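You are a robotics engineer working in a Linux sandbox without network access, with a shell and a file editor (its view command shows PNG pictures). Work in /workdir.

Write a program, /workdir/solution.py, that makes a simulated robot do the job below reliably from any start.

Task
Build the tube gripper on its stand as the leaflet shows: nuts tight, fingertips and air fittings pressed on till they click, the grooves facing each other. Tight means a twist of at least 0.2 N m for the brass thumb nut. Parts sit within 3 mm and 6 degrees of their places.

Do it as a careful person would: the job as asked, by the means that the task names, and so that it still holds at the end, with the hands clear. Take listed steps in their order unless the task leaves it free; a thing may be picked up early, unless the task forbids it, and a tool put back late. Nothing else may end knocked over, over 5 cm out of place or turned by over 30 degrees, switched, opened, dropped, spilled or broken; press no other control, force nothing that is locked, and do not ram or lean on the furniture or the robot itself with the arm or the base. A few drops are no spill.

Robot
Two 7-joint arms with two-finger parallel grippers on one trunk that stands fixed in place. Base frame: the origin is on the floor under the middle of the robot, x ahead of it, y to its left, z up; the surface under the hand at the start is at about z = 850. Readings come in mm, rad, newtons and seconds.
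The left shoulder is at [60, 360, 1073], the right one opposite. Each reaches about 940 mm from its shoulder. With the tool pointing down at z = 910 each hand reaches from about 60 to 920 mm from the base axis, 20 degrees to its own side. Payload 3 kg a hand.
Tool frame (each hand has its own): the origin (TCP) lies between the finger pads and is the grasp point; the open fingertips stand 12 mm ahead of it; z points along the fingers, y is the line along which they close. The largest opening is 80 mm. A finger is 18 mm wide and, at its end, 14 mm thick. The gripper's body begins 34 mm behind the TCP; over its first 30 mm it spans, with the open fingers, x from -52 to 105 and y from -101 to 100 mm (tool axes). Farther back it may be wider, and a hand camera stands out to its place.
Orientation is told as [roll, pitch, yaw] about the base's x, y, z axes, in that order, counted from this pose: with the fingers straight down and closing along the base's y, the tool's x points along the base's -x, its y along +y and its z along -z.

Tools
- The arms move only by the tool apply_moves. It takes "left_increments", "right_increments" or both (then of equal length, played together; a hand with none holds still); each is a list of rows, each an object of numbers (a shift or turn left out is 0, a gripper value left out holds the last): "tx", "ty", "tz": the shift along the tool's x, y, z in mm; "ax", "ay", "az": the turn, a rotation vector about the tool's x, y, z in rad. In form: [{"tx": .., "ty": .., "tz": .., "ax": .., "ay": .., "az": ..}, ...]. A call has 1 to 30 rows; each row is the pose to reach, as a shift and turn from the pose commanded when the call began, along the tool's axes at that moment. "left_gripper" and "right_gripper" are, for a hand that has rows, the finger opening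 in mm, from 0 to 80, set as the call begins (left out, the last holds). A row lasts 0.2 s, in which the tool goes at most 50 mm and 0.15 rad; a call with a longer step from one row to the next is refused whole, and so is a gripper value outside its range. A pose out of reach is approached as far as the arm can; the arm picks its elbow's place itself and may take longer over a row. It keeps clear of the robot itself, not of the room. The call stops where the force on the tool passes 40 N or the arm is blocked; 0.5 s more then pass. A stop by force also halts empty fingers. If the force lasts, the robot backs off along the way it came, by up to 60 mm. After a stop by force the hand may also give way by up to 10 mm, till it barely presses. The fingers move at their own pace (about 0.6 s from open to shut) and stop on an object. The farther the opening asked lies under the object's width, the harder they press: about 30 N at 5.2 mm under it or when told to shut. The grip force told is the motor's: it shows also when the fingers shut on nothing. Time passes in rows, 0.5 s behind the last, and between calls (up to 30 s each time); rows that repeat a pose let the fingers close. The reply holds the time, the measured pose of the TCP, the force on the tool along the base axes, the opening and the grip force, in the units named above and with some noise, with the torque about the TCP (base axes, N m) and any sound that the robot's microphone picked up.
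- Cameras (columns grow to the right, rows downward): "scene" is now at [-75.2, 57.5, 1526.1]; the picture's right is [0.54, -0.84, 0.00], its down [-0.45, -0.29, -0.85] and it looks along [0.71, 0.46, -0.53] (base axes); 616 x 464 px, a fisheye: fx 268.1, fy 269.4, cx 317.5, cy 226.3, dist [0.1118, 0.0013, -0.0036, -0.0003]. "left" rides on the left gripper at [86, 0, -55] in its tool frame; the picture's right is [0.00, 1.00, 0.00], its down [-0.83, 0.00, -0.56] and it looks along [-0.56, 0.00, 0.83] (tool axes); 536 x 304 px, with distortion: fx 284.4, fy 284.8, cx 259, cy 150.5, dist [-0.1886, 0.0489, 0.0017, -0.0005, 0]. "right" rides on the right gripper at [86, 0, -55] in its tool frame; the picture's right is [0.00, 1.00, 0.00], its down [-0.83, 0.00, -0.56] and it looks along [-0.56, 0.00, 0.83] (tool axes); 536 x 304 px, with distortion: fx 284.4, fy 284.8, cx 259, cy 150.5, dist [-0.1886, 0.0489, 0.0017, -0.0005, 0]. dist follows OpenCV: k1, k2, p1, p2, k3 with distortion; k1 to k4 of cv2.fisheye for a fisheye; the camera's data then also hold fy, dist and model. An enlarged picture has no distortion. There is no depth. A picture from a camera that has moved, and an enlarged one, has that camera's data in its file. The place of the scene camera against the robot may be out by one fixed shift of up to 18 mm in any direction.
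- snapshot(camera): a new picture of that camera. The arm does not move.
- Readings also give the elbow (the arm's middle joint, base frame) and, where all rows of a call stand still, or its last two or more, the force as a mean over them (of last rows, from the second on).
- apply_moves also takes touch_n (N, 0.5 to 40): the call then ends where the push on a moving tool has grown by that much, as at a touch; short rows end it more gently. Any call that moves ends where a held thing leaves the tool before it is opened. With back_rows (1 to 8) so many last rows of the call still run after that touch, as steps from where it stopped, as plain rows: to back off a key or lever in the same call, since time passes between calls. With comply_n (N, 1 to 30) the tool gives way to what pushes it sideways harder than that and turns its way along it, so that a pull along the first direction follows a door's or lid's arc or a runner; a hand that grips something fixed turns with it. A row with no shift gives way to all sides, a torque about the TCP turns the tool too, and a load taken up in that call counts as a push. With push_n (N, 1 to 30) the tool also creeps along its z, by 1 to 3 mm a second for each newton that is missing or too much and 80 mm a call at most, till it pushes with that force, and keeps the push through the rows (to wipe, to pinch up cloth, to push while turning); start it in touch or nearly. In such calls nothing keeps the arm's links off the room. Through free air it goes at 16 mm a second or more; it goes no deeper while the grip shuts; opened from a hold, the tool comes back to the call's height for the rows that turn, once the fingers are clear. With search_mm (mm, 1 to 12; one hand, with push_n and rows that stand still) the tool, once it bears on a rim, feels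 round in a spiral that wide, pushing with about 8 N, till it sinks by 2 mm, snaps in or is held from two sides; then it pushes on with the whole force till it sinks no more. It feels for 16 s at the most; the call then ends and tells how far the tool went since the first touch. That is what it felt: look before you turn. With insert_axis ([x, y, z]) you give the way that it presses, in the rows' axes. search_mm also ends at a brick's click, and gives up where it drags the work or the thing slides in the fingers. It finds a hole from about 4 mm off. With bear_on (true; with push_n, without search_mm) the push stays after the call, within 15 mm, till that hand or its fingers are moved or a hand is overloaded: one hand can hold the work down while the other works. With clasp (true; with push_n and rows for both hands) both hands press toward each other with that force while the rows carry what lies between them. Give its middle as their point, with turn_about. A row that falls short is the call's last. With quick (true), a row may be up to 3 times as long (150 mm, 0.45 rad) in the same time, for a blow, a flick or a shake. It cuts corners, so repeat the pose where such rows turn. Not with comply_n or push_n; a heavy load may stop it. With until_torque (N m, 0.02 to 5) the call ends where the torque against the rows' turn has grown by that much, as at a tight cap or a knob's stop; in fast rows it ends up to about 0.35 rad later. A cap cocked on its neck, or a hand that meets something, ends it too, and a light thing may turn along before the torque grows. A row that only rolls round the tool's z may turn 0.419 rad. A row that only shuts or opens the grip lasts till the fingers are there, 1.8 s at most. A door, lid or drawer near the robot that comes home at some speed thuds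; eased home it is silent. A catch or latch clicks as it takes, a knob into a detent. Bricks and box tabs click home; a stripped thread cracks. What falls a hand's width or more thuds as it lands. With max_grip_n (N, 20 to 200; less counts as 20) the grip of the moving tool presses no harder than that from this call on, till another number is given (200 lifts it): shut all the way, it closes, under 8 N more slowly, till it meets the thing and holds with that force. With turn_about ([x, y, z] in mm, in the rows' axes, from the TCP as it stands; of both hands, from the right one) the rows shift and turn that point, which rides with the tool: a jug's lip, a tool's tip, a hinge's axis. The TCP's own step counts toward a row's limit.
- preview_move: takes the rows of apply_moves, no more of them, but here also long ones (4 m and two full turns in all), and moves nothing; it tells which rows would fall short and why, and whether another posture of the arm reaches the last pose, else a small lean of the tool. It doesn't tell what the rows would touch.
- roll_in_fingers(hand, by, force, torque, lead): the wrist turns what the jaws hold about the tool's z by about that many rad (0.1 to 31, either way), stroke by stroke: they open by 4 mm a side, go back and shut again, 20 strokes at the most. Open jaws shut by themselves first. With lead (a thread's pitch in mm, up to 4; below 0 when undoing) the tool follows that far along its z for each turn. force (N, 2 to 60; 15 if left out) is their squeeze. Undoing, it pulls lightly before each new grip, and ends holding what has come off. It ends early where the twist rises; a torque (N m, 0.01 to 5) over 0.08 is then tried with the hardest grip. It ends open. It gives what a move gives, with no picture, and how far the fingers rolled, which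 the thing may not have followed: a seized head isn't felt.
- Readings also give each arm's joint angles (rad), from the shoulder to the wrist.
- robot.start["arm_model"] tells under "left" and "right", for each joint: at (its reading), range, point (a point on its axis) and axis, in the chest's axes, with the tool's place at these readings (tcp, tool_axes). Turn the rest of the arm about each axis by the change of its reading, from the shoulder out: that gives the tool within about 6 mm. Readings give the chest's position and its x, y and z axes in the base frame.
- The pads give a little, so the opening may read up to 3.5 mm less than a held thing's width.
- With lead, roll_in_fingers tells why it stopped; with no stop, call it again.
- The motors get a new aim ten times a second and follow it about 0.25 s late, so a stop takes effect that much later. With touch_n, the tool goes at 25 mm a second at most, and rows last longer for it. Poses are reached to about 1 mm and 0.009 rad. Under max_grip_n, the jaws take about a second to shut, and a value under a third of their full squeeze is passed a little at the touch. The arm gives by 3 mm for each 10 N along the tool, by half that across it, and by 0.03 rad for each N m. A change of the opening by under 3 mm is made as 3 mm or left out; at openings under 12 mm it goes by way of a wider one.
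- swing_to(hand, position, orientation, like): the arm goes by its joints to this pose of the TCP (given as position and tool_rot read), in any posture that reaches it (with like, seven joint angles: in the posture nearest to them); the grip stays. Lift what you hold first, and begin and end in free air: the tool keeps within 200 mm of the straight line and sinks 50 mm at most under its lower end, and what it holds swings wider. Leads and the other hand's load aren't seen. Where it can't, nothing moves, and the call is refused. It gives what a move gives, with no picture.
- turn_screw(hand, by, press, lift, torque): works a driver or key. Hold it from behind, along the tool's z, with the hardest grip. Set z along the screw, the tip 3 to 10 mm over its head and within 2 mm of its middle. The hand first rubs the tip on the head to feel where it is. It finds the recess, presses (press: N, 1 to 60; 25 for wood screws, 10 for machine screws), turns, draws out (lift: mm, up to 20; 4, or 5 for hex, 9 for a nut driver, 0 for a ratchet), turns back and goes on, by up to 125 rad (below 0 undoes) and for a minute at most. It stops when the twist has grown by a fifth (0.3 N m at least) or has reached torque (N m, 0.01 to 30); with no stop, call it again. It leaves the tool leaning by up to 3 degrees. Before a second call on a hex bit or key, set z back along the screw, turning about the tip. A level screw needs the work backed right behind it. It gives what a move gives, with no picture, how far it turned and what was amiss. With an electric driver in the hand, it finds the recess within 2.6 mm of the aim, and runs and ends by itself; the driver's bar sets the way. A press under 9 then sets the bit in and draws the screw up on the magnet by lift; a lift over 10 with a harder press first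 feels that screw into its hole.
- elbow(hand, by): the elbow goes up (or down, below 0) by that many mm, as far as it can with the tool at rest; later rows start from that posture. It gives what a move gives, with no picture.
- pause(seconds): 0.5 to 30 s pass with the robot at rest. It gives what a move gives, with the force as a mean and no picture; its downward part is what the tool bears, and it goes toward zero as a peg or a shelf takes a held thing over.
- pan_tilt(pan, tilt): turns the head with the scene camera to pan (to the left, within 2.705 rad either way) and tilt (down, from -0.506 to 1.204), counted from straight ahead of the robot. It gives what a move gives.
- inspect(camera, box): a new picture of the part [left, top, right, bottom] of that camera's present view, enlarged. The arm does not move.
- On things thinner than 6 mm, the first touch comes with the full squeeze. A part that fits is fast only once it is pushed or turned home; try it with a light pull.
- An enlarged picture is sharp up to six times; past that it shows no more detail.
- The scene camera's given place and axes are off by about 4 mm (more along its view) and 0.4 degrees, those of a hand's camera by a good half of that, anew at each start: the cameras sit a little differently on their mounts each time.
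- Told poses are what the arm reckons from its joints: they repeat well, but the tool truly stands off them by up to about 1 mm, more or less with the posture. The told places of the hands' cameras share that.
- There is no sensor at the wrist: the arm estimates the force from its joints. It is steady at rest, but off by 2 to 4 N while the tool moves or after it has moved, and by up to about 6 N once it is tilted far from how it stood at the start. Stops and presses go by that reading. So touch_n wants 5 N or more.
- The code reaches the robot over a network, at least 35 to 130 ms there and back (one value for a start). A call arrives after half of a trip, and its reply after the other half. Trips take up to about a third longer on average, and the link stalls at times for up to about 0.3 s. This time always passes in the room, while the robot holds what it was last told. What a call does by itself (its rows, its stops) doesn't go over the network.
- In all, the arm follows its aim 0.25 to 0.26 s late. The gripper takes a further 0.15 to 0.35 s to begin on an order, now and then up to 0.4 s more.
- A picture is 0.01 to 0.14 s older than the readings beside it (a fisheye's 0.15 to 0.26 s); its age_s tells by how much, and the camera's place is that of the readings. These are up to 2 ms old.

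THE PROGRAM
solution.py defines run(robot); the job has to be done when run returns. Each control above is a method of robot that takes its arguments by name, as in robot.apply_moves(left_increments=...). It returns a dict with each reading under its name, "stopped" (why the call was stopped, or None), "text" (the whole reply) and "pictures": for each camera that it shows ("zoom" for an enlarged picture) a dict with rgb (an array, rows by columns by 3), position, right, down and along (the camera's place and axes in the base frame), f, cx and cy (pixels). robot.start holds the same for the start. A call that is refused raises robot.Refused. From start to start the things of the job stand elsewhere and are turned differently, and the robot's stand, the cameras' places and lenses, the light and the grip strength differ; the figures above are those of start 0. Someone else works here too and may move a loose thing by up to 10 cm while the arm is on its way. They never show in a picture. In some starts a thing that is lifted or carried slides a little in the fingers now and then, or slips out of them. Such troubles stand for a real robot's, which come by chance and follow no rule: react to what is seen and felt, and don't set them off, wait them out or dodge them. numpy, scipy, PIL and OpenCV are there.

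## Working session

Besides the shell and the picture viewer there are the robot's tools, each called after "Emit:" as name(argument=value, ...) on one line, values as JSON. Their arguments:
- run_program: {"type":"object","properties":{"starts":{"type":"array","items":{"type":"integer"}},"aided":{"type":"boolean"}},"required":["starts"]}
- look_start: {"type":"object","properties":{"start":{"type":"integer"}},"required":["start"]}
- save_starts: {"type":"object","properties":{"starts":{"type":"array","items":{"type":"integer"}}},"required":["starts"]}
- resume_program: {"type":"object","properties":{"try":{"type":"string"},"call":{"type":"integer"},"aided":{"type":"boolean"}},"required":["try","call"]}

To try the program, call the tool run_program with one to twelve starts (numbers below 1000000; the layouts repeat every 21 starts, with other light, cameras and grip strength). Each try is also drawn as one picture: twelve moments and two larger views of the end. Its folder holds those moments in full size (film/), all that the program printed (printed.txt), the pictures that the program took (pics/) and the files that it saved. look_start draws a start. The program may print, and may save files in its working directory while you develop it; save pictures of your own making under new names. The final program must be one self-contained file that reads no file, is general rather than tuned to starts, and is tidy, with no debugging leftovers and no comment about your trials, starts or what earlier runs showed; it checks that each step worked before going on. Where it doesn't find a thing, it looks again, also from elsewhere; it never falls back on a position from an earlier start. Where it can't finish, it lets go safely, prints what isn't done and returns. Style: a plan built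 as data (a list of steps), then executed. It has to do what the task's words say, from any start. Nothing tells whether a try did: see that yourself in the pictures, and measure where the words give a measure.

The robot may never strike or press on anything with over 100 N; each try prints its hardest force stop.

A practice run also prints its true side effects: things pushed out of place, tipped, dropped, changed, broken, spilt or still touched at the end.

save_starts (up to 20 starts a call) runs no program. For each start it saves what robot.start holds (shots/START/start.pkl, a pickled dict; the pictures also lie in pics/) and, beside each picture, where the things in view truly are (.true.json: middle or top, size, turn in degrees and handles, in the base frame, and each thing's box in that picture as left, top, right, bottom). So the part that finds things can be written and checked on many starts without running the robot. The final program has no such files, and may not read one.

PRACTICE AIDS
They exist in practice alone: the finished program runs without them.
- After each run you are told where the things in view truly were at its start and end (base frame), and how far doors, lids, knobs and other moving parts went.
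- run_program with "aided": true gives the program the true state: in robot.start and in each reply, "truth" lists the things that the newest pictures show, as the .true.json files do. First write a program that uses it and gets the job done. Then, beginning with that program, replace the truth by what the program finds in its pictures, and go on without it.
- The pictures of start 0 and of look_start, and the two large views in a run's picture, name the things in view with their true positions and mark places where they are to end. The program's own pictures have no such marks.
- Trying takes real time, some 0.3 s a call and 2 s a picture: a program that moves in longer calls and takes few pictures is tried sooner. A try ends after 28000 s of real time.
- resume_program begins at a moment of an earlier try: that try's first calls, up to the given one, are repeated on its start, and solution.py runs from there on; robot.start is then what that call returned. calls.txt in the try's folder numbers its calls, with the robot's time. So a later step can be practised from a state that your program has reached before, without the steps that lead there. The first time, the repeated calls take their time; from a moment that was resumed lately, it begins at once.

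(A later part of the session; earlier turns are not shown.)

```bash
cd /workdir; wc -l src/*.py dev/*.py; cat src/00_head.py src/10_geometry.py src/15_consts.py src/20_view.py
```

```text
    18 src/00_head.py
    74 src/10_geometry.py
    10 src/15_consts.py
    69 src/20_view.py
    35 src/25_stereo.py
    93 src/30_shape.py
   104 src/32_models.py
   133 src/40_fit.py
    60 src/50_chain.py
   108 src/55_arm.py
   121 src/60_terrain.py
   114 src/62_kinds.py
   118 src/64_planner.py
   230 src/70_scout.py
   292 src/80_job.py
    39 dev/bundle.py
    77 dev/collect.py
     3 dev/data.py
     4 dev/ed.py
    58 dev/exp1.py
    13 dev/head.py
    74 dev/hooks.py
    18 dev/meas1.py
    27 dev/meas2.py
    44 dev/models0.py
    12 dev/mont.py
    27 dev/off.py
    12 dev/pic.py
    85 dev/pm.py
    14 dev/rs.py
    10 dev/show1.py
    10 dev/t1.py
    37 dev/t10.py
    17 dev/t11.py
    19 dev/t2.py
    23 dev/t3.py
    24 dev/t4.py
    55 dev/t5.py
    22 dev/t6.py
    39 dev/t7.py
    32 dev/t8.py
    28 dev/t9.py
   111 dev/v0.py
    14 dev/viz.py
    15 dev/when.py
    39 dev/xlib.py
  2581 total
"""Builds the tube gripper on its stand.

The hand cameras map the bench by stereo and find each part by fitting a model of its edges. A planner picks the arm and
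the grasp, and puts a part down on the way where it has to be turned or passed on. Lengths are in mm, angles in rad.
"""
from contextlib import suppress
from dataclasses import dataclass, replace
from functools import cached_property
from itertools import islice, product

import cv2
import numpy as np
from numpy.lib.stride_tricks import sliding_window_view
from numpy.linalg import inv, norm
from scipy import ndimage
from scipy.linalg import block_diag
from scipy.spatial import ConvexHull, cKDTree
from scipy.spatial.transform import Rotation
# ---------------------------------------------------------------- poses (4 x 4 matrices, mm)

DOWN = np.diag([-1.0, 1.0, -1.0])
X_AXIS, Y_AXIS, Z_AXIS = np.eye(3)


def frame(shift=(0, 0, 0), turn=(0, 0, 0)):
    """The pose with this shift and rotation vector; stacks of either give a stack of poses."""
    shift, turn = np.broadcast_arrays(np.asarray(shift, float), np.asarray(turn, float))
    pose = np.zeros(shift.shape[:-1] + (4, 4))
    pose[..., :3, :3] = Rotation.from_rotvec(turn.reshape(-1, 3).copy()).as_matrix().reshape(shift.shape[:-1] + (3, 3))
    pose[..., :3, 3] = shift
    pose[..., 3, 3] = 1
    return pose


def spin(axis, angle):
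    return frame(turn=np.multiply.outer(angle, axis))


def from_axes(x, y, z, origin=(0, 0, 0)):
    u, _, vt = np.linalg.svd(np.column_stack([x, y, z]))
    pose = frame(origin)
    pose[:3, :3] = u @ vt
    return pose


def from_reading(position, angles):
    return from_axes(*(Rotation.from_euler("xyz", angles).as_matrix() @ DOWN).T, position)


def to_angles(pose):
    return Rotation.from_matrix(pose[:3, :3] @ DOWN).as_euler("xyz")


def put(pose, points):
    """Points (n x 3, or one) carried by a pose or by each of a stack of poses."""
    points = np.asarray(points, float)
    origin = pose[..., None, :3, 3] if points.ndim > 1 else pose[..., :3, 3]
    return points @ np.swapaxes(pose[..., :3, :3], -1, -2) + origin


def turn_of(pose):
    turns = Rotation.from_matrix(pose[..., :3, :3].reshape(-1, 3, 3)).as_rotvec()
    return turns.reshape(pose.shape[:-2] + (3,))


def moved(pose, shift):
    """The pose shifted along the base axes."""
    return frame(shift) @ pose


def unit(vectors):
    vectors = np.asarray(vectors, float)
    return vectors / np.maximum(norm(vectors, axis=-1, keepdims=True), 1e-9)


def between(a, b, share):
    """The pose (or poses) that share of the way from a to b."""
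    step = inv(a) @ b
    return a @ frame(np.multiply.outer(share, step[:3, 3]), np.multiply.outer(share, turn_of(step)))


def heading(vector):
    return np.arctan2(vector[1], vector[0])


def tipped_to(pose, own_axis, direction):
    """The pose turned about its origin, by the shortest way, till own_axis lies along direction."""
    axis = pose[:3, :3] @ own_axis
    cross = np.cross(axis, direction)
    result = spin(unit(cross), np.arctan2(norm(cross), axis @ direction)) @ pose
    result[:3, 3] = pose[:3, 3]
    return result
COLOURS = {  # lowest and highest hue (degrees), saturation and value
    "orange": ((5, 0.5, 0.15), (31, 1, 1)),
    "yellow": ((31, 0.45, 0.1), (85, 1, 1)),
    "green": ((120, 0.13, 0.15), (190, 0.7, 0.8)),
    "blue": ((200, 0.45, 0.15), (240, 1, 1)),
    "metal": ((0, 0, 0.2), (360, 0.3, 1)),
    "dark": ((0, 0, 0), (360, 0.4, 0.55)),
}
TABLE, BOARD = 851.0, 859.0  # heights of the bench and of the kit's board, as the arms reckon them
CAMERA = from_axes((0, 1, 0), (-0.8268, 0, -0.5625), (-0.5625, 0, 0.8268), (85.7, 0, -55.2))  # in the tool's frame
# ---------------------------------------------------------------- pictures

class View:
    """A picture without distortion, its camera's pose, and the solids (the hand's own fingers) that hide part of it."""

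    def __init__(self, picture, correction=np.eye(4), blinds=()):
        self.pose = from_axes(picture["right"], picture["down"], picture["along"], picture["position"]) @ correction
        self.focal, self.centre = picture["f"], np.array([picture["cx"], picture["cy"]])
        self.size = np.array(picture["rgb"].shape[1::-1])
        self.image = cv2.GaussianBlur(np.uint8(picture["rgb"]), (0, 0), 0.7)
        self.blinds = blinds

    @property
    def eye(self):
        return self.pose[:3, 3]

    def pixels(self, points):
        local = (points - self.eye) @ self.pose[:3, :3]
        return self.focal * local[..., :2] / np.maximum(local[..., 2:], 1) + self.centre

    def scale(self, points):
        """Pixels to the millimetre at these points."""
        return self.focal / np.maximum((points - self.eye) @ self.pose[:3, 2], 1)

    def rays(self, pixels):
        return (pixels - self.centre) / self.focal @ self.pose[:3, :2].T + self.pose[:3, 2]

    def on_level(self, pixels, height):
        rays = self.rays(pixels)
        return self.eye + rays * ((height - self.eye[2]) / rays[..., 2])[..., None]

    def shows(self, points):
        pixels = self.pixels(points)
        return ((pixels > 4) & (pixels < self.size - 5)).all(-1) & ~hidden(points, self.eye, self.blinds)

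    def colours(self, pixels):
        if not len(pixels):
            return np.zeros(pixels.shape[:-1] + (3,), np.float32)
        grid = pixels.astype(np.float32).reshape(len(pixels), -1, 2)
        found = cv2.remap(self.image, grid, None, cv2.INTER_LINEAR, borderMode=cv2.BORDER_REPLICATE)
        return np.float32(found).reshape(pixels.shape[:-1] + (3,))


def hull(corners):
    """The planes (outward normal, offset) of the convex solid round these corners."""
    planes = ConvexHull(corners).equations
    return planes[np.unique(planes.round(3), axis=0, return_index=True)[1]]


def hidden(points, eye, solids):
    """Which points the eye cannot see because one of the convex solids is in the way; both may be stacked."""
    result = np.zeros(points.shape[:-1], bool)
    for planes in solids:
        here = points @ planes[:, :3].T + planes[:, 3] + 0.1
        there = (eye @ planes[:, :3].T + planes[:, 3] + 0.1)[..., None, :]
        cut = here / (here - there + 1e-9)
        enters = np.where(here > 0, np.where(there < 0, cut, 2), 0).max(-1)
        leaves = np.where((there > 0) & (here <= 0), cut, 1).min(-1)
        result |= enters < leaves
    return result


def coloured(rgb, name):
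    """Which of these colours go by that name."""
    if not rgb.size:
        return np.zeros(rgb.shape[:-1], bool)
    hsv = cv2.cvtColor(np.float32(rgb).reshape(-1, 1, 3) / 255, cv2.COLOR_RGB2HSV).reshape(rgb.shape)
    low, high = COLOURS[name]
    return ((hsv >= low) & (hsv <= high)).all(-1)
```

```bash
cd /workdir; cat src/80_job.py
```

```text
# ---------------------------------------------------------------- handling the parts

TOUCH = 7.0  # N
TWIST = 0.22  # N m
STROKE = 1.8  # rad by which the hand turns a nut between two grips


@dataclass(eq=False)
class Step:
    name: str
    kind: Kind
    place: np.ndarray  # in the stand's frame
    fix: str = ""  # "screw" or "press", if the part has to be made fast

    @property
    def seat(self):
        """Where the part is to be when the hand that brought it lets go."""
        return moved(self.place, (self.fix == "screw") * self.kind.proud * Z_AXIS)


class Job(Workplace):
    def do(self, step):
        self.bring(step)
        if step.fix == "screw":
            self.tighten(step)
        self.built = self.built.joined(step.kind.shape, step.place)
        self.map_ground()

    def bring(self, step):
        """Get a part to the step's seat, starting over whenever something turns out otherwise."""
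        kind, hint = step.kind, None
        for _ in range(14):
            for pose in self.sightings(kind, hint):
                if self.seated(step, pose):
                    return
                spots = self.terrain.free_spots(put(self.board, (-205, 0, 0)) * (1, 0, 1), kind.shape.radius)
                move = choose_move(self.arms, self.terrain, kind, pose, self.work @ step.place, islice(spots, 3))
                if move is not None:
                    break
                say('NO MOVE'); checkpoint(self, 'nomove', PLAN.index(step), pose)  # dev
            show_move(kind, move)  # dev
            try:
                hint = self.carry_out(step, move)
                if hint is None:
                    return
            except Astray as astray:
                say('ASTRAY', astray.args)  # dev
                hint = self.terrain.under(astray.args[0], kind.shape.radius / 2)
            if self.work_lost:
                self.find_work()
        raise Stuck(f"could not fit the {kind.name}")

    def carry_out(self, step, move):
        """Make the move, or put the part back if it cannot be made; gives where the part is, or None once it is on its seat."""
        kind = step.kind
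        self.take(kind, move)
        try:
            if not move.final:
                return self.put_down(kind, move, move.target)
            if self.install(step, move):
                return None
        except Stuck:
            if not move.arm.holding:
                raise
        say('PUT BACK')  # dev
        return self.put_down(kind, move, move.source)

    def seated(self, step, pose):
        """Whether a part at this pose is on the step's seat."""
        off, middle = inv(self.work @ step.seat) @ pose, step.kind.shape.middle
        turn = np.arccos(min(off[2, 2], 1)) if step.kind.round else norm(turn_of(off))
        return norm(put(off, middle) - middle) < 2.5 and turn < 0.08

    def take(self, kind, move):
        """Look at the part once more from just above it, and grip it."""
        arm, shape, pose = move.arm, kind.shape, move.source
        tool, middle = pose @ move.grasp, put(pose, shape.middle)
        over = unit(Z_AXIS - tool[2, 1] * tool[:3, 1]) * max(put(pose, shape.corners)[:, 2].max() - tool[2, 3] + 20, 20)
        self.travel(arm, moved(tool, over), jaws=move.width + SPARE)
        views = [self.look(arm, middle, shape.radius + 8)]
        guesses = nudged(shape, pose, 3 * np.eye(3)[:2])
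        fit = best_fit(shape, guesses, views, slack=(2, 2, 0.05, 0.01, 0.01, 0.1), reaches=FINE)
        show('pregrasp', kind, fit, views, pose)  # dev
        if not fit.sure:
            raise Astray(middle)
        tool = fit.pose @ move.grasp
        arm.settle(moved(tool, over))
        arm.follow([tool], 5, touch_n=TOUCH)
        miss = (inv(tool) @ arm.pose)[:3, 3]
        if norm(miss) < 2.5:
            arm.jaws(0)
        say('descent', arm.reading['stopped'], miss, 'gap', arm.gap, move.width)  # dev
        move.grasp = move.grasp @ frame(miss * (1, 0, 1))
        if not arm.holding or abs(arm.gap - move.width) > 4:
            raise Astray(self.let_go(kind, move))

    def check_grasp(self, kind, move):
        """Correct the grasp to how the camera shows the part in the hand now."""
        check_hold(move.arm)
        tool, shape = move.arm.pose, kind.shape
        pose = tool @ inv(move.grasp)
        views = [self.look(move.arm, put(pose, shape.middle), shape.radius + 5)]
        _, y, z = tool[:3, :3].T
        guesses = nudged(shape, pose, [2 * z, 4 * z], [0.15 * y])
        fit = best_fit(shape, guesses, views, slack=(0.6, 1, 0.8, 0.02, 0.08, 0.02), axes=tool[:3, :3], reaches=FINE[1:])
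        show('in hand', kind, fit, views, pose)  # dev
        if fit.sure:
            move.grasp = inv(fit.pose) @ tool

    def put_down(self, kind, move, pose):
        """Set the part down at that pose and let go; gives where its middle is."""
        self.travel(move.arm, moved(pose @ move.grasp, 15 * Z_AXIS), put(inv(move.grasp), kind.shape.corners))
        self.check_grasp(kind, move)
        move.arm.follow([pose @ move.grasp], 3, touch_n=TOUCH)
        return self.let_go(kind, move)

    def let_go(self, kind, move):
        """Open the hand and lift it clear; gives where the part's middle is."""
        arm = move.arm
        pose = arm.pose @ inv(move.grasp)
        arm.jaws(move.width + SPARE)
        arm.follow([moved(arm.pose, max(put(pose, kind.shape.corners)[:, 2].max() - arm.pose[2, 3] + 25, 25) * Z_AXIS)], 15)
        return put(pose, kind.shape.middle)

    def sight_work(self, view):
        """Correct the pose of the work from this view; tells whether it is about where it was."""
        guesses = nudged(self.built, self.work, 2 * np.eye(3)[:2])
        fit = best_fit(self.built, guesses, [view], slack=(2, 2, 0.05, 0.001, 0.001, 0.02), reaches=FINE[:-1])
        show('work', replace(STAND, shape=self.built), fit, [view], self.work)  # dev
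        if fit.sure:
            self.work = fit.pose
            self.map_ground()
        return fit.sure

    def install(self, step, move):
        """Set the held part on its seat and let go; tells whether it went in, and still holds it if not."""
        kind, arm, clicks = step.kind, move.arm, move.arm.clicks
        place = inv(self.work) @ move.target
        for _ in range(3):
            home = self.line_up(kind, move, place)
            if home is None:
                return False
            checkpoint(self, 'over', step, move, None, home)  # dev
            if self.lower(kind, arm, home):
                break
        else:
            return False
        if step.fix == "press":
            self.press(arm, clicks)
        middle = self.let_go(kind, move)
        if arm.clicks != clicks: self.shows_seated(step, arm)  # dev
        if arm.clicks == clicks and not self.shows_seated(step, arm):
            raise Astray(middle)
        return True

    def line_up(self, kind, move, place):
        """Sight the work past the held part and bring the part over its place; gives the hand's pose with the part home, if it can take it."""
        arm, shape, held = move.arm, kind.shape, inv(move.grasp)
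        load, target = put(held, shape.corners), self.work @ place
        aside = 0.8 * shape.radius * np.sign(put(held, shape.middle)[1] + 1e-3) * Y_AXIS
        beside = moved(target @ move.grasp @ frame(aside), (kind.entry + 10) * Z_AXIS)
        beside[2, 3] -= min(self.terrain.headroom(beside[None], move.width, ROOMY, load)[0], 0)
        self.travel(arm, beside, load)
        view = arm.look(put(target, kind.entry * Z_AXIS), max(45, shape.radius))
        view.blinds += shape.solids_at(arm.pose @ held)
        if not self.sight_work(view):
            self.work_lost = True
            return None
        arm.follow([moved(self.work @ place @ move.grasp, (arm.pose - target @ move.grasp)[2, 3] * Z_AXIS)], 15)
        self.check_grasp(kind, move)
        home = self.work @ place @ move.grasp
        say('room', self.terrain.headroom(home[None], move.width, 0)[0])  # dev
        if self.terrain.headroom(home[None], move.width, 0)[0] < -kind.proud - 3:
            return None
        arm.settle(moved(home, (kind.entry + 3) * Z_AXIS))
        return home

    def lower(self, kind, arm, home):
        """Lower the hand towards home, feeling round if the part rests on a rim; tells whether it went in."""
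        def is_in():
            check_hold(arm)
            return arm.pose[2, 3] - home[2, 3] < kind.proud + 2.5

        arm.follow([moved(home, -2 * Z_AXIS)], 2, touch_n=TOUCH)
        say('lower', arm.reading['stopped'], (arm.pose - home)[:3, 3], arm.reading[arm.side + '_wrist_force'])  # dev
        if not is_in():
            arm.rows([np.eye(4)] * 3, push_n=11, search_mm=4, insert_axis=(-arm.pose[2, :3]).tolist())
            say('search', (arm.pose - home)[:3, 3], arm.reading['text'].split(']')[-1].replace('\n', ' | ')[:250])  # dev
        return is_in()

    def press(self, arm, clicks):
        """Push the held part down, harder and harder, till there is one more click; then take the push off."""
        top, down, pushed = arm.pose[2, 3], -arm.pose[2, :3], 0.0
        while arm.clicks == clicks and pushed < 14 and not arm.rows([frame(2 * down)] * 3):
            pushed += 2
            say('push', pushed, top - arm.pose[2, 3], arm.reading[arm.side + '_wrist_force'], arm.reading.get('heard'))  # dev
        arm.rows([frame(-max(pushed - top + arm.pose[2, 3], 0) * down)] * 2)

    def shows_seated(self, step, arm):
        """Whether the arm's camera shows a part on the step's seat."""
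        shape = step.kind.shape
        view = arm.look(put(self.work @ step.seat, shape.middle), max(45, shape.radius + 10))
        pads, view.blinds = view.blinds, view.blinds + shape.solids_at(self.work @ step.seat)
        self.sight_work(view)
        view.blinds, seat = pads + self.built.solids_at(self.work), self.work @ step.seat
        fit = best_fit(shape, nudged(shape, seat, [2 * Z_AXIS, 4 * Z_AXIS]), [view], slack=(0.2, 0.2, 2, 0.03, 0.03, 0.03), reaches=FINE[1:])
        show('seat', step.kind, fit, [view], seat)  # dev
        return fit.sure and self.seated(step, fit.pose)

    def tighten(self, step):
        """Turn the nut down, in strokes that keep the hand clear of the finger, till it sinks no more and stands the twist."""
        shape, place = step.kind.shape, self.work @ step.place
        starts = place @ frame(20 * Z_AXIS) @ round_the_clock(2) @ spin(Y_AXIS, np.pi) @ spin(Z_AXIS, -STROKE / 2)
        sweep = spin(Z_AXIS, np.linspace(0, STROKE, 7))
        arm, start = min(product(self.arms, starts), key=lambda option: strain(option[0], option[1] @ sweep, self.terrain).max()
                         + 5 * (self.terrain.headroom(option[1] @ sweep, 25, TIGHT).min() < 0) + norm(option[0].pose - option[1]) / 200)
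        self.travel(arm, moved(start, 25 * Z_AXIS), jaws=34)
        arm.follow([start], 4, touch_n=TOUCH)
        pose = self.work @ step.seat
        for count in range(12):
            arm.settle(start)
            views = [arm.look(put(pose, shape.middle), 22)]
            fit = best_fit(shape, nudged(shape, pose, [1.5 * Z_AXIS]), views, slack=(0.02, 1, 2, 0.01, 0.01, 0.01), axes=start[:3, :3], reaches=FINE[1:])
            show('nut', step.kind, fit, views, pose)  # dev
            if not fit.sure:
                break
            sunk, pose = pose[2, 3] - fit.pose[2, 3], fit.pose
            down = count > 0 and sunk < 0.45 and pose[2, 3] - place[2, 3] < 2.5
            if down and any(self.stroke(arm, pace=0.1, until_torque=TWIST) for _ in range(4)):
                return arm.follow([moved(arm.pose, 30 * Z_AXIS)], 15)
            for _ in range(4):
                self.stroke(arm)
        arm.follow([moved(arm.pose, 30 * Z_AXIS)], 15)
        raise Stuck("could not tighten the thumb nut")

    def stroke(self, arm, **options):
        """Grip the nut, turn it, let go and turn back; tells whether the turn was stopped."""
        start = arm.pose
        arm.jaws(0)
        stopped = arm.roll(STROKE, **options)
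        if options: say('proof', stopped, turn_of(inv(start) @ arm.pose)[2])  # dev
        arm.jaws(34)
        arm.roll(turn_of(inv(arm.pose) @ start)[2])
        return stopped

    def clear_off(self):
        """Set down whatever a hand still holds, and bring both hands home."""
        for arm in self.arms:
            with suppress(Stuck, self.robot.Refused):
                if arm.holding:
                    arm.follow([moved(arm.pose, (TABLE - arm.pose[2, 3]) * Z_AXIS)], 5, touch_n=TOUCH)
                    arm.jaws(arm.gap + SPARE)
                self.park(arm)


def on_body(x, y, z, turn=0):
    """A place told in the body's frame, in the frame of the stand."""
    return frame((x, y - 3.5, z + 16.5), turn * Z_AXIS)


PLAN = [
    Step("body on the stand", BODY, on_body(0, 0, 0)),
    Step("right finger", FINGER_KIND, on_body(11, 16, 46.8)),
    Step("left finger", FINGER_KIND, on_body(-11, 16, 46.8, np.pi)),
    Step("right thumb nut", NUT, on_body(58, 16, 56), "screw"),
    Step("left thumb nut", NUT, on_body(-58, 16, 56), "screw"),
    Step("right fingertip", TIP, on_body(13.1, 16, 89), "press"),
    Step("left fingertip", TIP, on_body(-13.1, 16, 89, np.pi), "press"),
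    Step("right air fitting", FITTING, on_body(18, -26, 9), "press"),
    Step("left air fitting", FITTING, on_body(-18, -26, 9), "press"),
    Step("right jaw sensor", SENSOR, on_body(54, -26, 3)),
    Step("left jaw sensor", SENSOR, on_body(-54, -26, 3)),
]


def run(robot):
    robot = Counted(robot)  # dev
    job, left = Job(robot), list(PLAN)
    try:
        job.prepare()
        while left:
            checkpoint(job, 'step', len(PLAN) - len(left))  # dev
            say('=====', left[0].name)  # dev
            if len(PLAN) - len(left) in SKIP: left.pop(0); continue  # dev
            if len(left) <= 6: dev_do(job, left.pop(0)); continue  # dev
            job.do(left[0])
            left.pop(0)
    except (Stuck, robot.Refused) as trouble:
        print("Stopped:", trouble)
        checkpoint(job, 'stuck'); keep('stuck', job)  # dev
    job.clear_off()
    print("Not done: " + ", ".join(step.name for step in left) if left else "The gripper is built.")
```

```bash
cd /workdir; cat src/25_stereo.py src/30_shape.py src/32_models.py src/40_fit.py
```

```text
def cloud_of(views, near, far):
    """Points and colours on the edges seen in the first view, by a sweep of planes from near to far through all views."""
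    main, others = views[0], views[1:]
    corners = np.float32([(0, 0), (1, 0), (1, 1), (0, 1)]) * main.size

    def detail(view):
        tone = np.log(np.float32(view.image) + 25)
        return tone - cv2.GaussianBlur(tone, (0, 0), 2.5)

    def energy(image):
        return cv2.transform(image * image, np.ones((1, 3)))

    own = detail(main)
    strength = cv2.blur(energy(own), (7, 7))
    rows, columns = np.nonzero(energy(own) > np.maximum(2e-3, 0.8 * strength))
    base = max(norm(view.eye - main.eye) for view in others)
    nearness = np.arange(1 / far, 1 / near, 0.6 / (base * main.focal))
    costs = np.zeros((len(nearness), len(rows)), np.float32)
    for view in others:
        other = detail(view)
        for cost, depth in zip(costs, 1 / nearness):
            warp = cv2.getPerspectiveTransform(np.float32(corners), np.float32(view.pixels(main.eye + depth * main.rays(corners))))
            seen = cv2.warpPerspective(other, warp, tuple(main.size), flags=cv2.INTER_LINEAR | cv2.WARP_INVERSE_MAP)
            cost += np.minimum(cv2.blur(energy(seen - own), (7, 7))[rows, columns] / (strength[rows, columns] + 4e-4), 1) / len(others)
    best, index = np.clip(costs.argmin(0), 1, len(nearness) - 2), np.arange(len(rows))
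    before, at, after = (costs[best + step, index] for step in (-1, 0, 1))
    costs[np.clip(best + np.arange(-3, 4)[:, None], 0, len(nearness) - 1), index] = 1
    sure = (at < 0.2) & (at < 0.5 * costs.min(0) - 0.02) & (at < before) & (at < after)
    level = best + 0.5 * (before - after) / np.maximum(before - 2 * at + after, 1e-6)
    points = main.eye + main.rays(np.column_stack([columns, rows])) / np.interp(level, np.arange(len(nearness)), nearness)[:, None]
    sure &= main.shows(points) & (points[:, 2] > TABLE - 10)
    for reach, least, among in ((5, 6, sure), (20, 30, points[:, 2] > TABLE + 80)):
        among = among & sure
        sure[among] = cKDTree(points[sure]).query_ball_point(points[among], reach / main.scale(points[among]), return_length=True) >= least
    return points[sure], main.image[rows[sure], columns[sure]]
# ---------------------------------------------------------------- shapes

class Shape:
    """A thing's edges, its colours and the convex solids that it is made of.

    An edge is sampled every step mm, as rows of: point, piece of edge, outward direction of a fillet, radius of a fillet or rod.
    """

    def __init__(self, step):
        self.step, self.edges = step, np.zeros((0, 10))
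        self.paints, self.pieces, self.solids = [], [], []

    def mark(self, points, pieces, outward=(0, 0, 0), radius=0.0):
        rows = np.zeros((len(points), 10))
        rows[:, :3], rows[:, 3:6], rows[:, 6:9], rows[:, 9] = points, pieces, outward, radius
        self.edges = np.vstack([self.edges, rows])

    def line(self, start, end, trim=0.6, outward=(0, 0, 0), radius=0.0):
        way = np.subtract(end, start)
        length = norm(way) - 2 * trim
        count = max(1, round(length / self.step))
        self.mark(start + np.outer(trim + length * (np.arange(count) + 0.5) / count, unit(way)), unit(way) * length / count, outward, radius)

    def ring(self, x, y, z, radius):
        spokes = circle(max(8, round(2 * np.pi * radius / self.step)))
        self.mark(radius * spokes + (x, y, z), np.cross(Z_AXIS, spokes) * 2 * np.pi * radius / len(spokes))

    def rim(self, outline, z, trim=0.6):
        for start, end in zip(outline, outline[1:] + outline[:1]):
            self.line((*start, z), (*end, z), trim)

    def solid(self, corners):
        self.pieces.append(np.array(corners, float))
        self.solids.append(hull(corners))

    def block(self, xs, ys, zs, fillet=0.0, corner=0.0, bottom=False):
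        """A box whose upright edges are rounded by corner, and its top and bottom edges by fillet."""
        middle, half = np.mean([xs, ys, zs], 1), np.ptp([xs, ys, zs], 1) / 2
        for way, a, b in product(np.eye(3), (-1, 1), (-1, 1)):
            outward = a * np.roll(way, 1) + b * np.roll(way, 2)
            radius, trim = (corner, fillet) if way[2] else (fillet, corner)
            if bottom or outward[2] >= 0:
                axis = middle + outward * (half - radius)
                self.line(axis - way * half, axis + way * half, trim + 0.5, unit(outward), radius)
        self.solid(middle + (half - 0.3 * np.array([corner, corner, fillet])) * list(product((-1, 1), repeat=3)))

    def rod(self, x, y, zs, radius, rims=(), colour=None):
        for end in rims:
            self.ring(x, y, zs[end], radius)
        for side in (-1, 1):
            self.line((x, y, zs[0]), (x, y, zs[1]), 0.2, radius=side * radius)
        self.solid(np.vstack([radius * circle(12) + (x, y, z) for z in zs]))
        if colour:
            self.paints.append((colour, radius * circle(12) + (x, y, np.mean(zs))))

    def joined(self, other, pose):
        """This shape with another set on it at that pose."""
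        both, turn = Shape(self.step), pose[:3, :3].T
        both.edges, both.paints = self.edges, self.paints
        both.mark(put(pose, other.edges[:, :3]), other.edges[:, 3:6] @ turn, other.edges[:, 6:9] @ turn, other.edges[:, 9])
        both.pieces, both.solids = self.pieces + [put(pose, piece) for piece in other.pieces], self.solids + other.solids_at(pose)
        return both

    def solids_at(self, pose):
        return [planes @ inv(pose) for planes in self.solids]

    @cached_property
    def corners(self):
        return np.vstack(self.pieces)

    @cached_property
    def middle(self):
        return (self.corners.min(0) + self.corners.max(0)) / 2

    @cached_property
    def radius(self):
        return norm(self.corners - self.middle, axis=1).max()

    def outline(self, eye):
        """The edge points as seen from the eye (or from each of a stack), the piece of edge at each, and which of them show."""
        axis, pieces, outward, radius = np.hsplit(self.edges, [3, 6, 9])
        across = np.cross(unit(pieces), eye[..., None, :] - axis)
        near = np.minimum(np.abs(radius) / np.maximum(norm(across, axis=-1, keepdims=True), 1e-6), 1)
        side = np.sign((across * outward).sum(-1, keepdims=True) + 1e-6 * radius)
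        grazed = near * unit(np.cross(across, pieces)) + side * np.sqrt(1 - near ** 2) * unit(across)
        on_fillet = (grazed * outward).sum(-1, keepdims=True) >= 0.707 * norm(outward, axis=1, keepdims=True)
        points = axis + np.abs(radius) * np.where(on_fillet, grazed, outward)
        return points, pieces, ~hidden(points, eye, self.solids)


def circle(count):
    angles = np.arange(count) * 2 * np.pi / count
    return np.column_stack([np.cos(angles), np.sin(angles), np.zeros(count)])
def board_shape():
    shape = Shape(10)
    shape.block((-125, 125), (-310, 310), (-8, 0))
    shape.step = 3
    shape.block((-79, -48.5), (-282, -122), (0, 12), corner=2)
    for y, radius in ((-135, 4.3), (-179, 4.3), (-223, 6.3), (-267, 6.3)):
        shape.ring(-64, y, 12, radius)
    return shape


def stand_shape():
    shape = Shape(4)
    shape.block((-95, 95), (-57.5, 57.5), (0, 16.5), fillet=2.5, corner=2.5)
    shape.step = 1.5
    for x, radius in ((-42, 4), (42, 6)):
        shape.rod(x, 12.5, (16.5, 28.3), radius)
        shape.ring(x, 12.5, 30, radius - 1.5)
    return shape


def body_shape():
    shape = Shape(4)
    shape.block((-72, 72), (-38, 38), (0, 19), corner=4, bottom=True)
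    shape.block((-72, 72), (-5, 37.5), (19, 39.3), fillet=1.2, corner=1.2)
    for side in (-1, 1):
        shape.step = 3
        shape.block((8.2 * side, 68.1 * side), (5.05, 26.95), (41, 46.8))
        shape.step = 1.8
        shape.rod(58 * side, 16, (46.8, 66), 3)
        shape.ring(58 * side, 16, 67, 1.95)
        shape.rod(32 * side, 16, (46.8, 52.8), 2)
        shape.ring(18 * side, -26, 19, 4.1)
        shape.ring(54 * side, -26, 19, 6.15)
    shape.paints.append(("dark", np.array(list(product((-66, -36, 0, 36, 66), (-30, -18), (19,))))))
    return shape


def finger_shape():
    shape = Shape(2)
    shape.block((0, 56), (-9.05, 9.05), (0, 9), corner=2, bottom=True)
    shape.block((0, 10), (-8.9, 8.9), (9, 42.2), fillet=0.6, corner=0.6)
    shape.block((2.5, 7.5), (-5, 5), (42.2, 52.8))
    shape.block((3.7, 6.3), (-3.8, 3.8), (52.8, 54))
    for (x, radius), z in product(((21, 2.2), (47, 3.2)), (0, 9)):
        shape.ring(x, 0, z, radius)
    return shape


def tip_shape():
    shape = Shape(1.5)
    outline = [(9.6, -10), (-9.6, -10), (-9.6, -6), (-3.8, 0), (-9.6, 6), (-9.6, 10), (9.6, 10)]
    shape.rim(outline, 0)
    shape.rim(outline, 22)
    shape.rim([(0.2, -5.2), (5.6, -5.2), (5.6, 5.2), (0.2, 5.2)], 0)
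    for corner in outline:
        shape.line((*corner, 0), (*corner, 22))
    for side in (-1, 1):
        shape.solid([(x, side * y, z) for x, y in ((9.6, -1), (9.6, 10), (-9.6, 10), (-9.6, 6), (-2.8, -1)) for z in (0, 22)])
    shape.paints.append(("orange", np.array([(4, 10, 11), (4, -10, 11), (9.6, 0, 11), (-9.6, 8, 11), (-9.6, -8, 11), (4, 0, 22), (-3, 7, 0), (-3, -7, 0)])))
    return shape


def nut_shape():
    shape = Shape(1.5)
    shape.rod(0, 0, (4, 16), 12.6, rims=(0, 1))
    shape.rod(0, 0, (0, 4), 7, rims=(0,))
    shape.ring(0, 0, 16, 3.2)
    shape.ring(0, 0, 0, 3.2)
    shape.paints.append(("yellow", np.vstack([radius * circle(8) + (0, 0, z) for radius, z in ((9.5, 4), (12.6, 10), (9.5, 16))])))
    return shape


def fitting_shape():
    shape = Shape(1.2)
    shape.rod(0, 0, (1.2, 10), 4, colour="yellow")
    shape.ring(0, 0, 0, 3.1)
    shape.solid(np.vstack([3 * circle(6) + (0, 0, z) for z in (0, 1.2)]))
    shape.rod(0, 0, (10, 23.6), 7, rims=(0, 1))
    shape.rod(0, 0, (24, 28), 6.2, rims=(1,), colour="blue")
    shape.paints.append(("blue", 5 * circle(8) + (0, 0, 28)))
    return shape


def sensor_shape():
    shape = Shape(1.5)
    shape.rod(0, 0, (1.2, 22), 6)
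    shape.ring(0, 0, 3.2, 6)
    shape.solid(np.vstack([4.8 * circle(12) + (0, 0, z) for z in (0, 1.2)]))
    shape.rod(0, 0, (22, 37), 6.85, rims=(0,), colour="yellow")
    shape.rod(0, 0, (38, 43), 4, rims=(1,), colour="yellow")
    return shape


def pads_shape(gap):
    """The hand's own pads and fingers, in the tool's frame."""
    shape = Shape(1)
    for side in (-1, 1):
        face, inner, seam, back = (side * (gap / 2 + depth) for depth in (0.5, 3, 9.0, 14))
        shape.solid(list(product((-9, 9), (face, back), (-6, 9.1))))
        shape.solid([(x, side * (gap / 2 + y), z) for x in (-10.5, 10.5) for y, z in ((10, -7), (15, -7), (25, -23), (25, -34), (12, -34))])
        shape.line((9, seam, -6), (9, seam, 9.1), 1.5)
        for x, z in ((9, 9.1), (9, -6), (-9, -6)):
            shape.line((x, inner, z), (x, seam, z))
    return shape
# ---------------------------------------------------------------- finding a shape's pose in pictures

FINE = (2, 1.3, 0.9, 0.6, 0.5, 0.4)  # reaches for a pose that is nearly known


@dataclass
class Fit:
    pose: np.ndarray
    share: float
    score: float
    colour: float

    @property
    def hue(self):
        """A factor for the right colours, which highlights may hide in part."""
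        return min(1, self.colour / 0.5)

    @property
    def sure(self):
        return self.share * self.hue > 0.55


def edge_matches(shape, pose, view, reach):
    """For each edge point in sight: the point, its sideways direction, how far off (mm) the picture's edge lies, how sure that is, and its length."""
    points, pieces, shown = shape.outline(put(inv(pose), view.eye))
    points, pieces = put(pose, points[shown]), pieces[shown] @ pose[:3, :3].T
    shown = view.shows(points)
    points, pieces = points[shown], pieces[shown]
    pixels, scale = view.pixels(points), view.scale(points)
    run = view.pixels(points + pieces / 2) - view.pixels(points - pieces / 2)
    ahead = unit(run)
    across = ahead[:, ::-1] * (-1, 1)
    steps = np.arange(-reach - 1, reach + 1.1, 0.5)
    grid = pixels[:, None, None] + steps[:, None, None] * across[:, None, None] + np.array([[-1.5], [0], [1.5]]) * ahead[:, None, None]
    strips = np.sqrt(view.colours(grid) + 15) * 22
    profile = strips.mean(2)
    slope = norm(profile[:, 2:] - profile[:, :-2], axis=-1)
    slope = np.maximum(slope - norm(strips[:, 1:-1, 2] - strips[:, 1:-1, 0], axis=-1) * 0.4, 0)
    peaks = (slope[:, 1:-1] >= slope[:, :-2]) & (slope[:, 1:-1] > slope[:, 2:])
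    merit = peaks * slope[:, 1:-1] / (slope[:, 1:-1] + 12) * np.exp(-(steps[2:-2] / reach) ** 2 * 1.4)
    best, index = merit.argmax(1) + 1, np.arange(len(points))
    before, at, after = (slope[index, best + step] for step in (-1, 0, 1))
    offset = steps[1:-1][best] + np.clip(0.25 * (before - after) / np.minimum(before - 2 * at + after, -1e-6), -0.3, 0.3)
    depthward = -(across * (pixels - view.centre)).sum(1) / view.focal
    sideways = np.column_stack([across, depthward]) @ view.pose[:3, :3].T
    sure = np.clip((at - 1.5) / 4, 0, 1) * (merit.max(1) > 0)
    return points, sideways, offset / scale, sure, norm(run, axis=1) / scale, scale


def refine(shape, pose, views, slack=(8, 8, 8, 0.3, 0.3, 0.3), reaches=(3, 2, 1.3, 0.9, 0.6, 0.5), axes=np.eye(3), play=0.01):
    """The fit in which the shape's edges lie on those in the views.

    slack: how far the given pose may be off, in mm and rad along and about the axes; reaches: how far (mm) each round looks for edges;
    play: how far (mm) each view may be shifted against the others.
    """
    stiffness = np.diag(1 / np.square([*slack, *[play] * 3 * len(views)]))
    change = np.zeros(len(stiffness))
    shifts = change[6:].reshape(-1, 3)
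    for reach in reaches:
        pivot = put(pose, shape.middle)
        found = [edge_matches(shape, own, view, float(np.clip(round(reach * view.scale(pivot)), 2, 30)))
                 for own, view in zip(moved(pose, shifts), views)]
        points, sideways, offset, sure, length, scale = map(np.concatenate, zip(*found))
        jacobian = np.hstack([sideways @ axes, np.cross(points - pivot, sideways) @ axes, block_diag(*(matches[1] for matches in found))])
        spread = np.maximum(0.3 * reach, 0.6 / scale)
        step = np.zeros_like(change)
        for _ in range(4):
            weight = 0.1 * sure * length / (spread ** 2 + (offset - jacobian @ step) ** 2)
            step = np.linalg.solve((jacobian.T * weight) @ jacobian + stiffness, (jacobian.T * weight) @ offset - stiffness @ change)
        change += step
        pose = frame(pivot + axes @ step[:3], axes @ step[3:6]) @ moved(pose, -pivot)
    return Fit(pose, *evidence(shape, moved(pose, shifts), views))


def evidence(shape, poses, views):
    """How well each view bears its pose out: the share of edge found, the found less the missing length (mm), and the share of right colours."""
    found = [edge_matches(shape, pose, view, 4.0) for pose, view in zip(poses, views)]
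    _, _, offset, sure, length, scale = map(np.concatenate, zip(*found))
    support = sure * np.exp(-(offset / (0.25 + 0.8 / scale)) ** 2)
    right = [np.zeros(0)]
    for (pose, view), (name, spots) in product(zip(poses, views), shape.paints):
        spots = put(pose, spots[~hidden(spots, put(inv(pose), view.eye), shape.solids)])
        right.append(coloured(view.colours(view.pixels(spots[view.shows(spots)])), name))
    right = np.concatenate(right)
    return support @ length / max(length.sum(), 1), (support - 0.4) @ length / len(views), (right.sum() + 0.5) / (len(right) + 0.5)


def likely_poses(shape, poses, view, span, count):
    """Those of the poses whose outlines match the view best when each may slide by up to span on its level."""
    poses = poses.copy()
    middle = put(poses, shape.middle).mean(0)
    grain = shape.radius / 24
    zoom, shift = 1 / (grain * view.scale(middle)), int(span / grain) + 1
    half = 40 + shift
    origin = view.pixels(middle) - half / zoom
    image = cv2.GaussianBlur(np.sqrt(np.float32(view.image) + 15) * 22, (0, 0), 0.45 / zoom)
    image = cv2.warpAffine(image, np.column_stack([zoom * np.eye(2), -zoom * origin]), (2 * half, 2 * half), borderMode=cv2.BORDER_REPLICATE)
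    slopes = np.stack([cv2.Sobel(image, -1, 1, 0), cv2.Sobel(image, -1, 0, 1)], -1) / 8
    whole = np.square(slopes).sum((2, 3)) + 1e-6
    maps = []
    for across in circle(24)[:12, :2]:
        part = np.square(slopes @ across).sum(2)
        answer = np.float32((part / whole) ** 5 * part / (part + 6))
        answer = cv2.GaussianBlur(cv2.dilate(answer, np.ones((2, 2))), (0, 0), 0.9)
        maps.append(answer - 0.6 * cv2.blur(answer, (15, 15)) - 0.15)
    windows = sliding_window_view(np.float32(maps), (2 * shift + 1,) * 2, axis=(1, 2))
    scores = []
    for some in np.array_split(poses, len(poses) // 100 + 1):
        points, pieces, shown = shape.outline(put(inv(some), view.eye))
        pixels = view.pixels(put(some, points))
        runs = view.pixels(put(some, points + pieces)) - pixels
        bins = np.round(np.arctan2(runs[..., 0], -runs[..., 1]) * 12 / np.pi).astype(int) % 12
        cells = np.clip(np.round((pixels - origin) * zoom).astype(int) - shift, 0, windows.shape[1] - 1)
        for pose, seen, length, way, cell in zip(some, shown, np.float32(norm(runs, axis=-1)), bins, cells):
            table = np.tensordot(length[seen], windows[way[seen], cell[seen, 1], cell[seen, 0]], 1)
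            scores.append(table.max())
            slide = np.array(np.unravel_index(table.argmax(), table.shape))[::-1] - shift
            centre = put(pose, shape.middle)
            pose[:3, 3] += view.on_level(view.pixels(centre) + slide / zoom, centre[2]) - centre
    return poses[np.argsort(scores)[::-1][:count]]


def best_fit(shape, guesses, views, **options):
    """The best of the fits that start from these guesses."""
    return max((refine(shape, guess, views, **options) for guess in guesses), key=lambda fit: fit.score * fit.hue)


def nudged(shape, pose, shifts=(), turns=()):
    """The pose, and the poses got by each of these shifts and turns about the shape's middle, either way."""
    pivot = put(pose, shape.middle)
    steps = [frame(pivot + side * np.array(shift)) for shift in shifts for side in (-1, 1)]
    steps += [frame(pivot, side * np.array(turn)) for turn in turns for side in (-1, 1)]
    return [pose] + [step @ moved(pose, -pivot) for step in steps]
```

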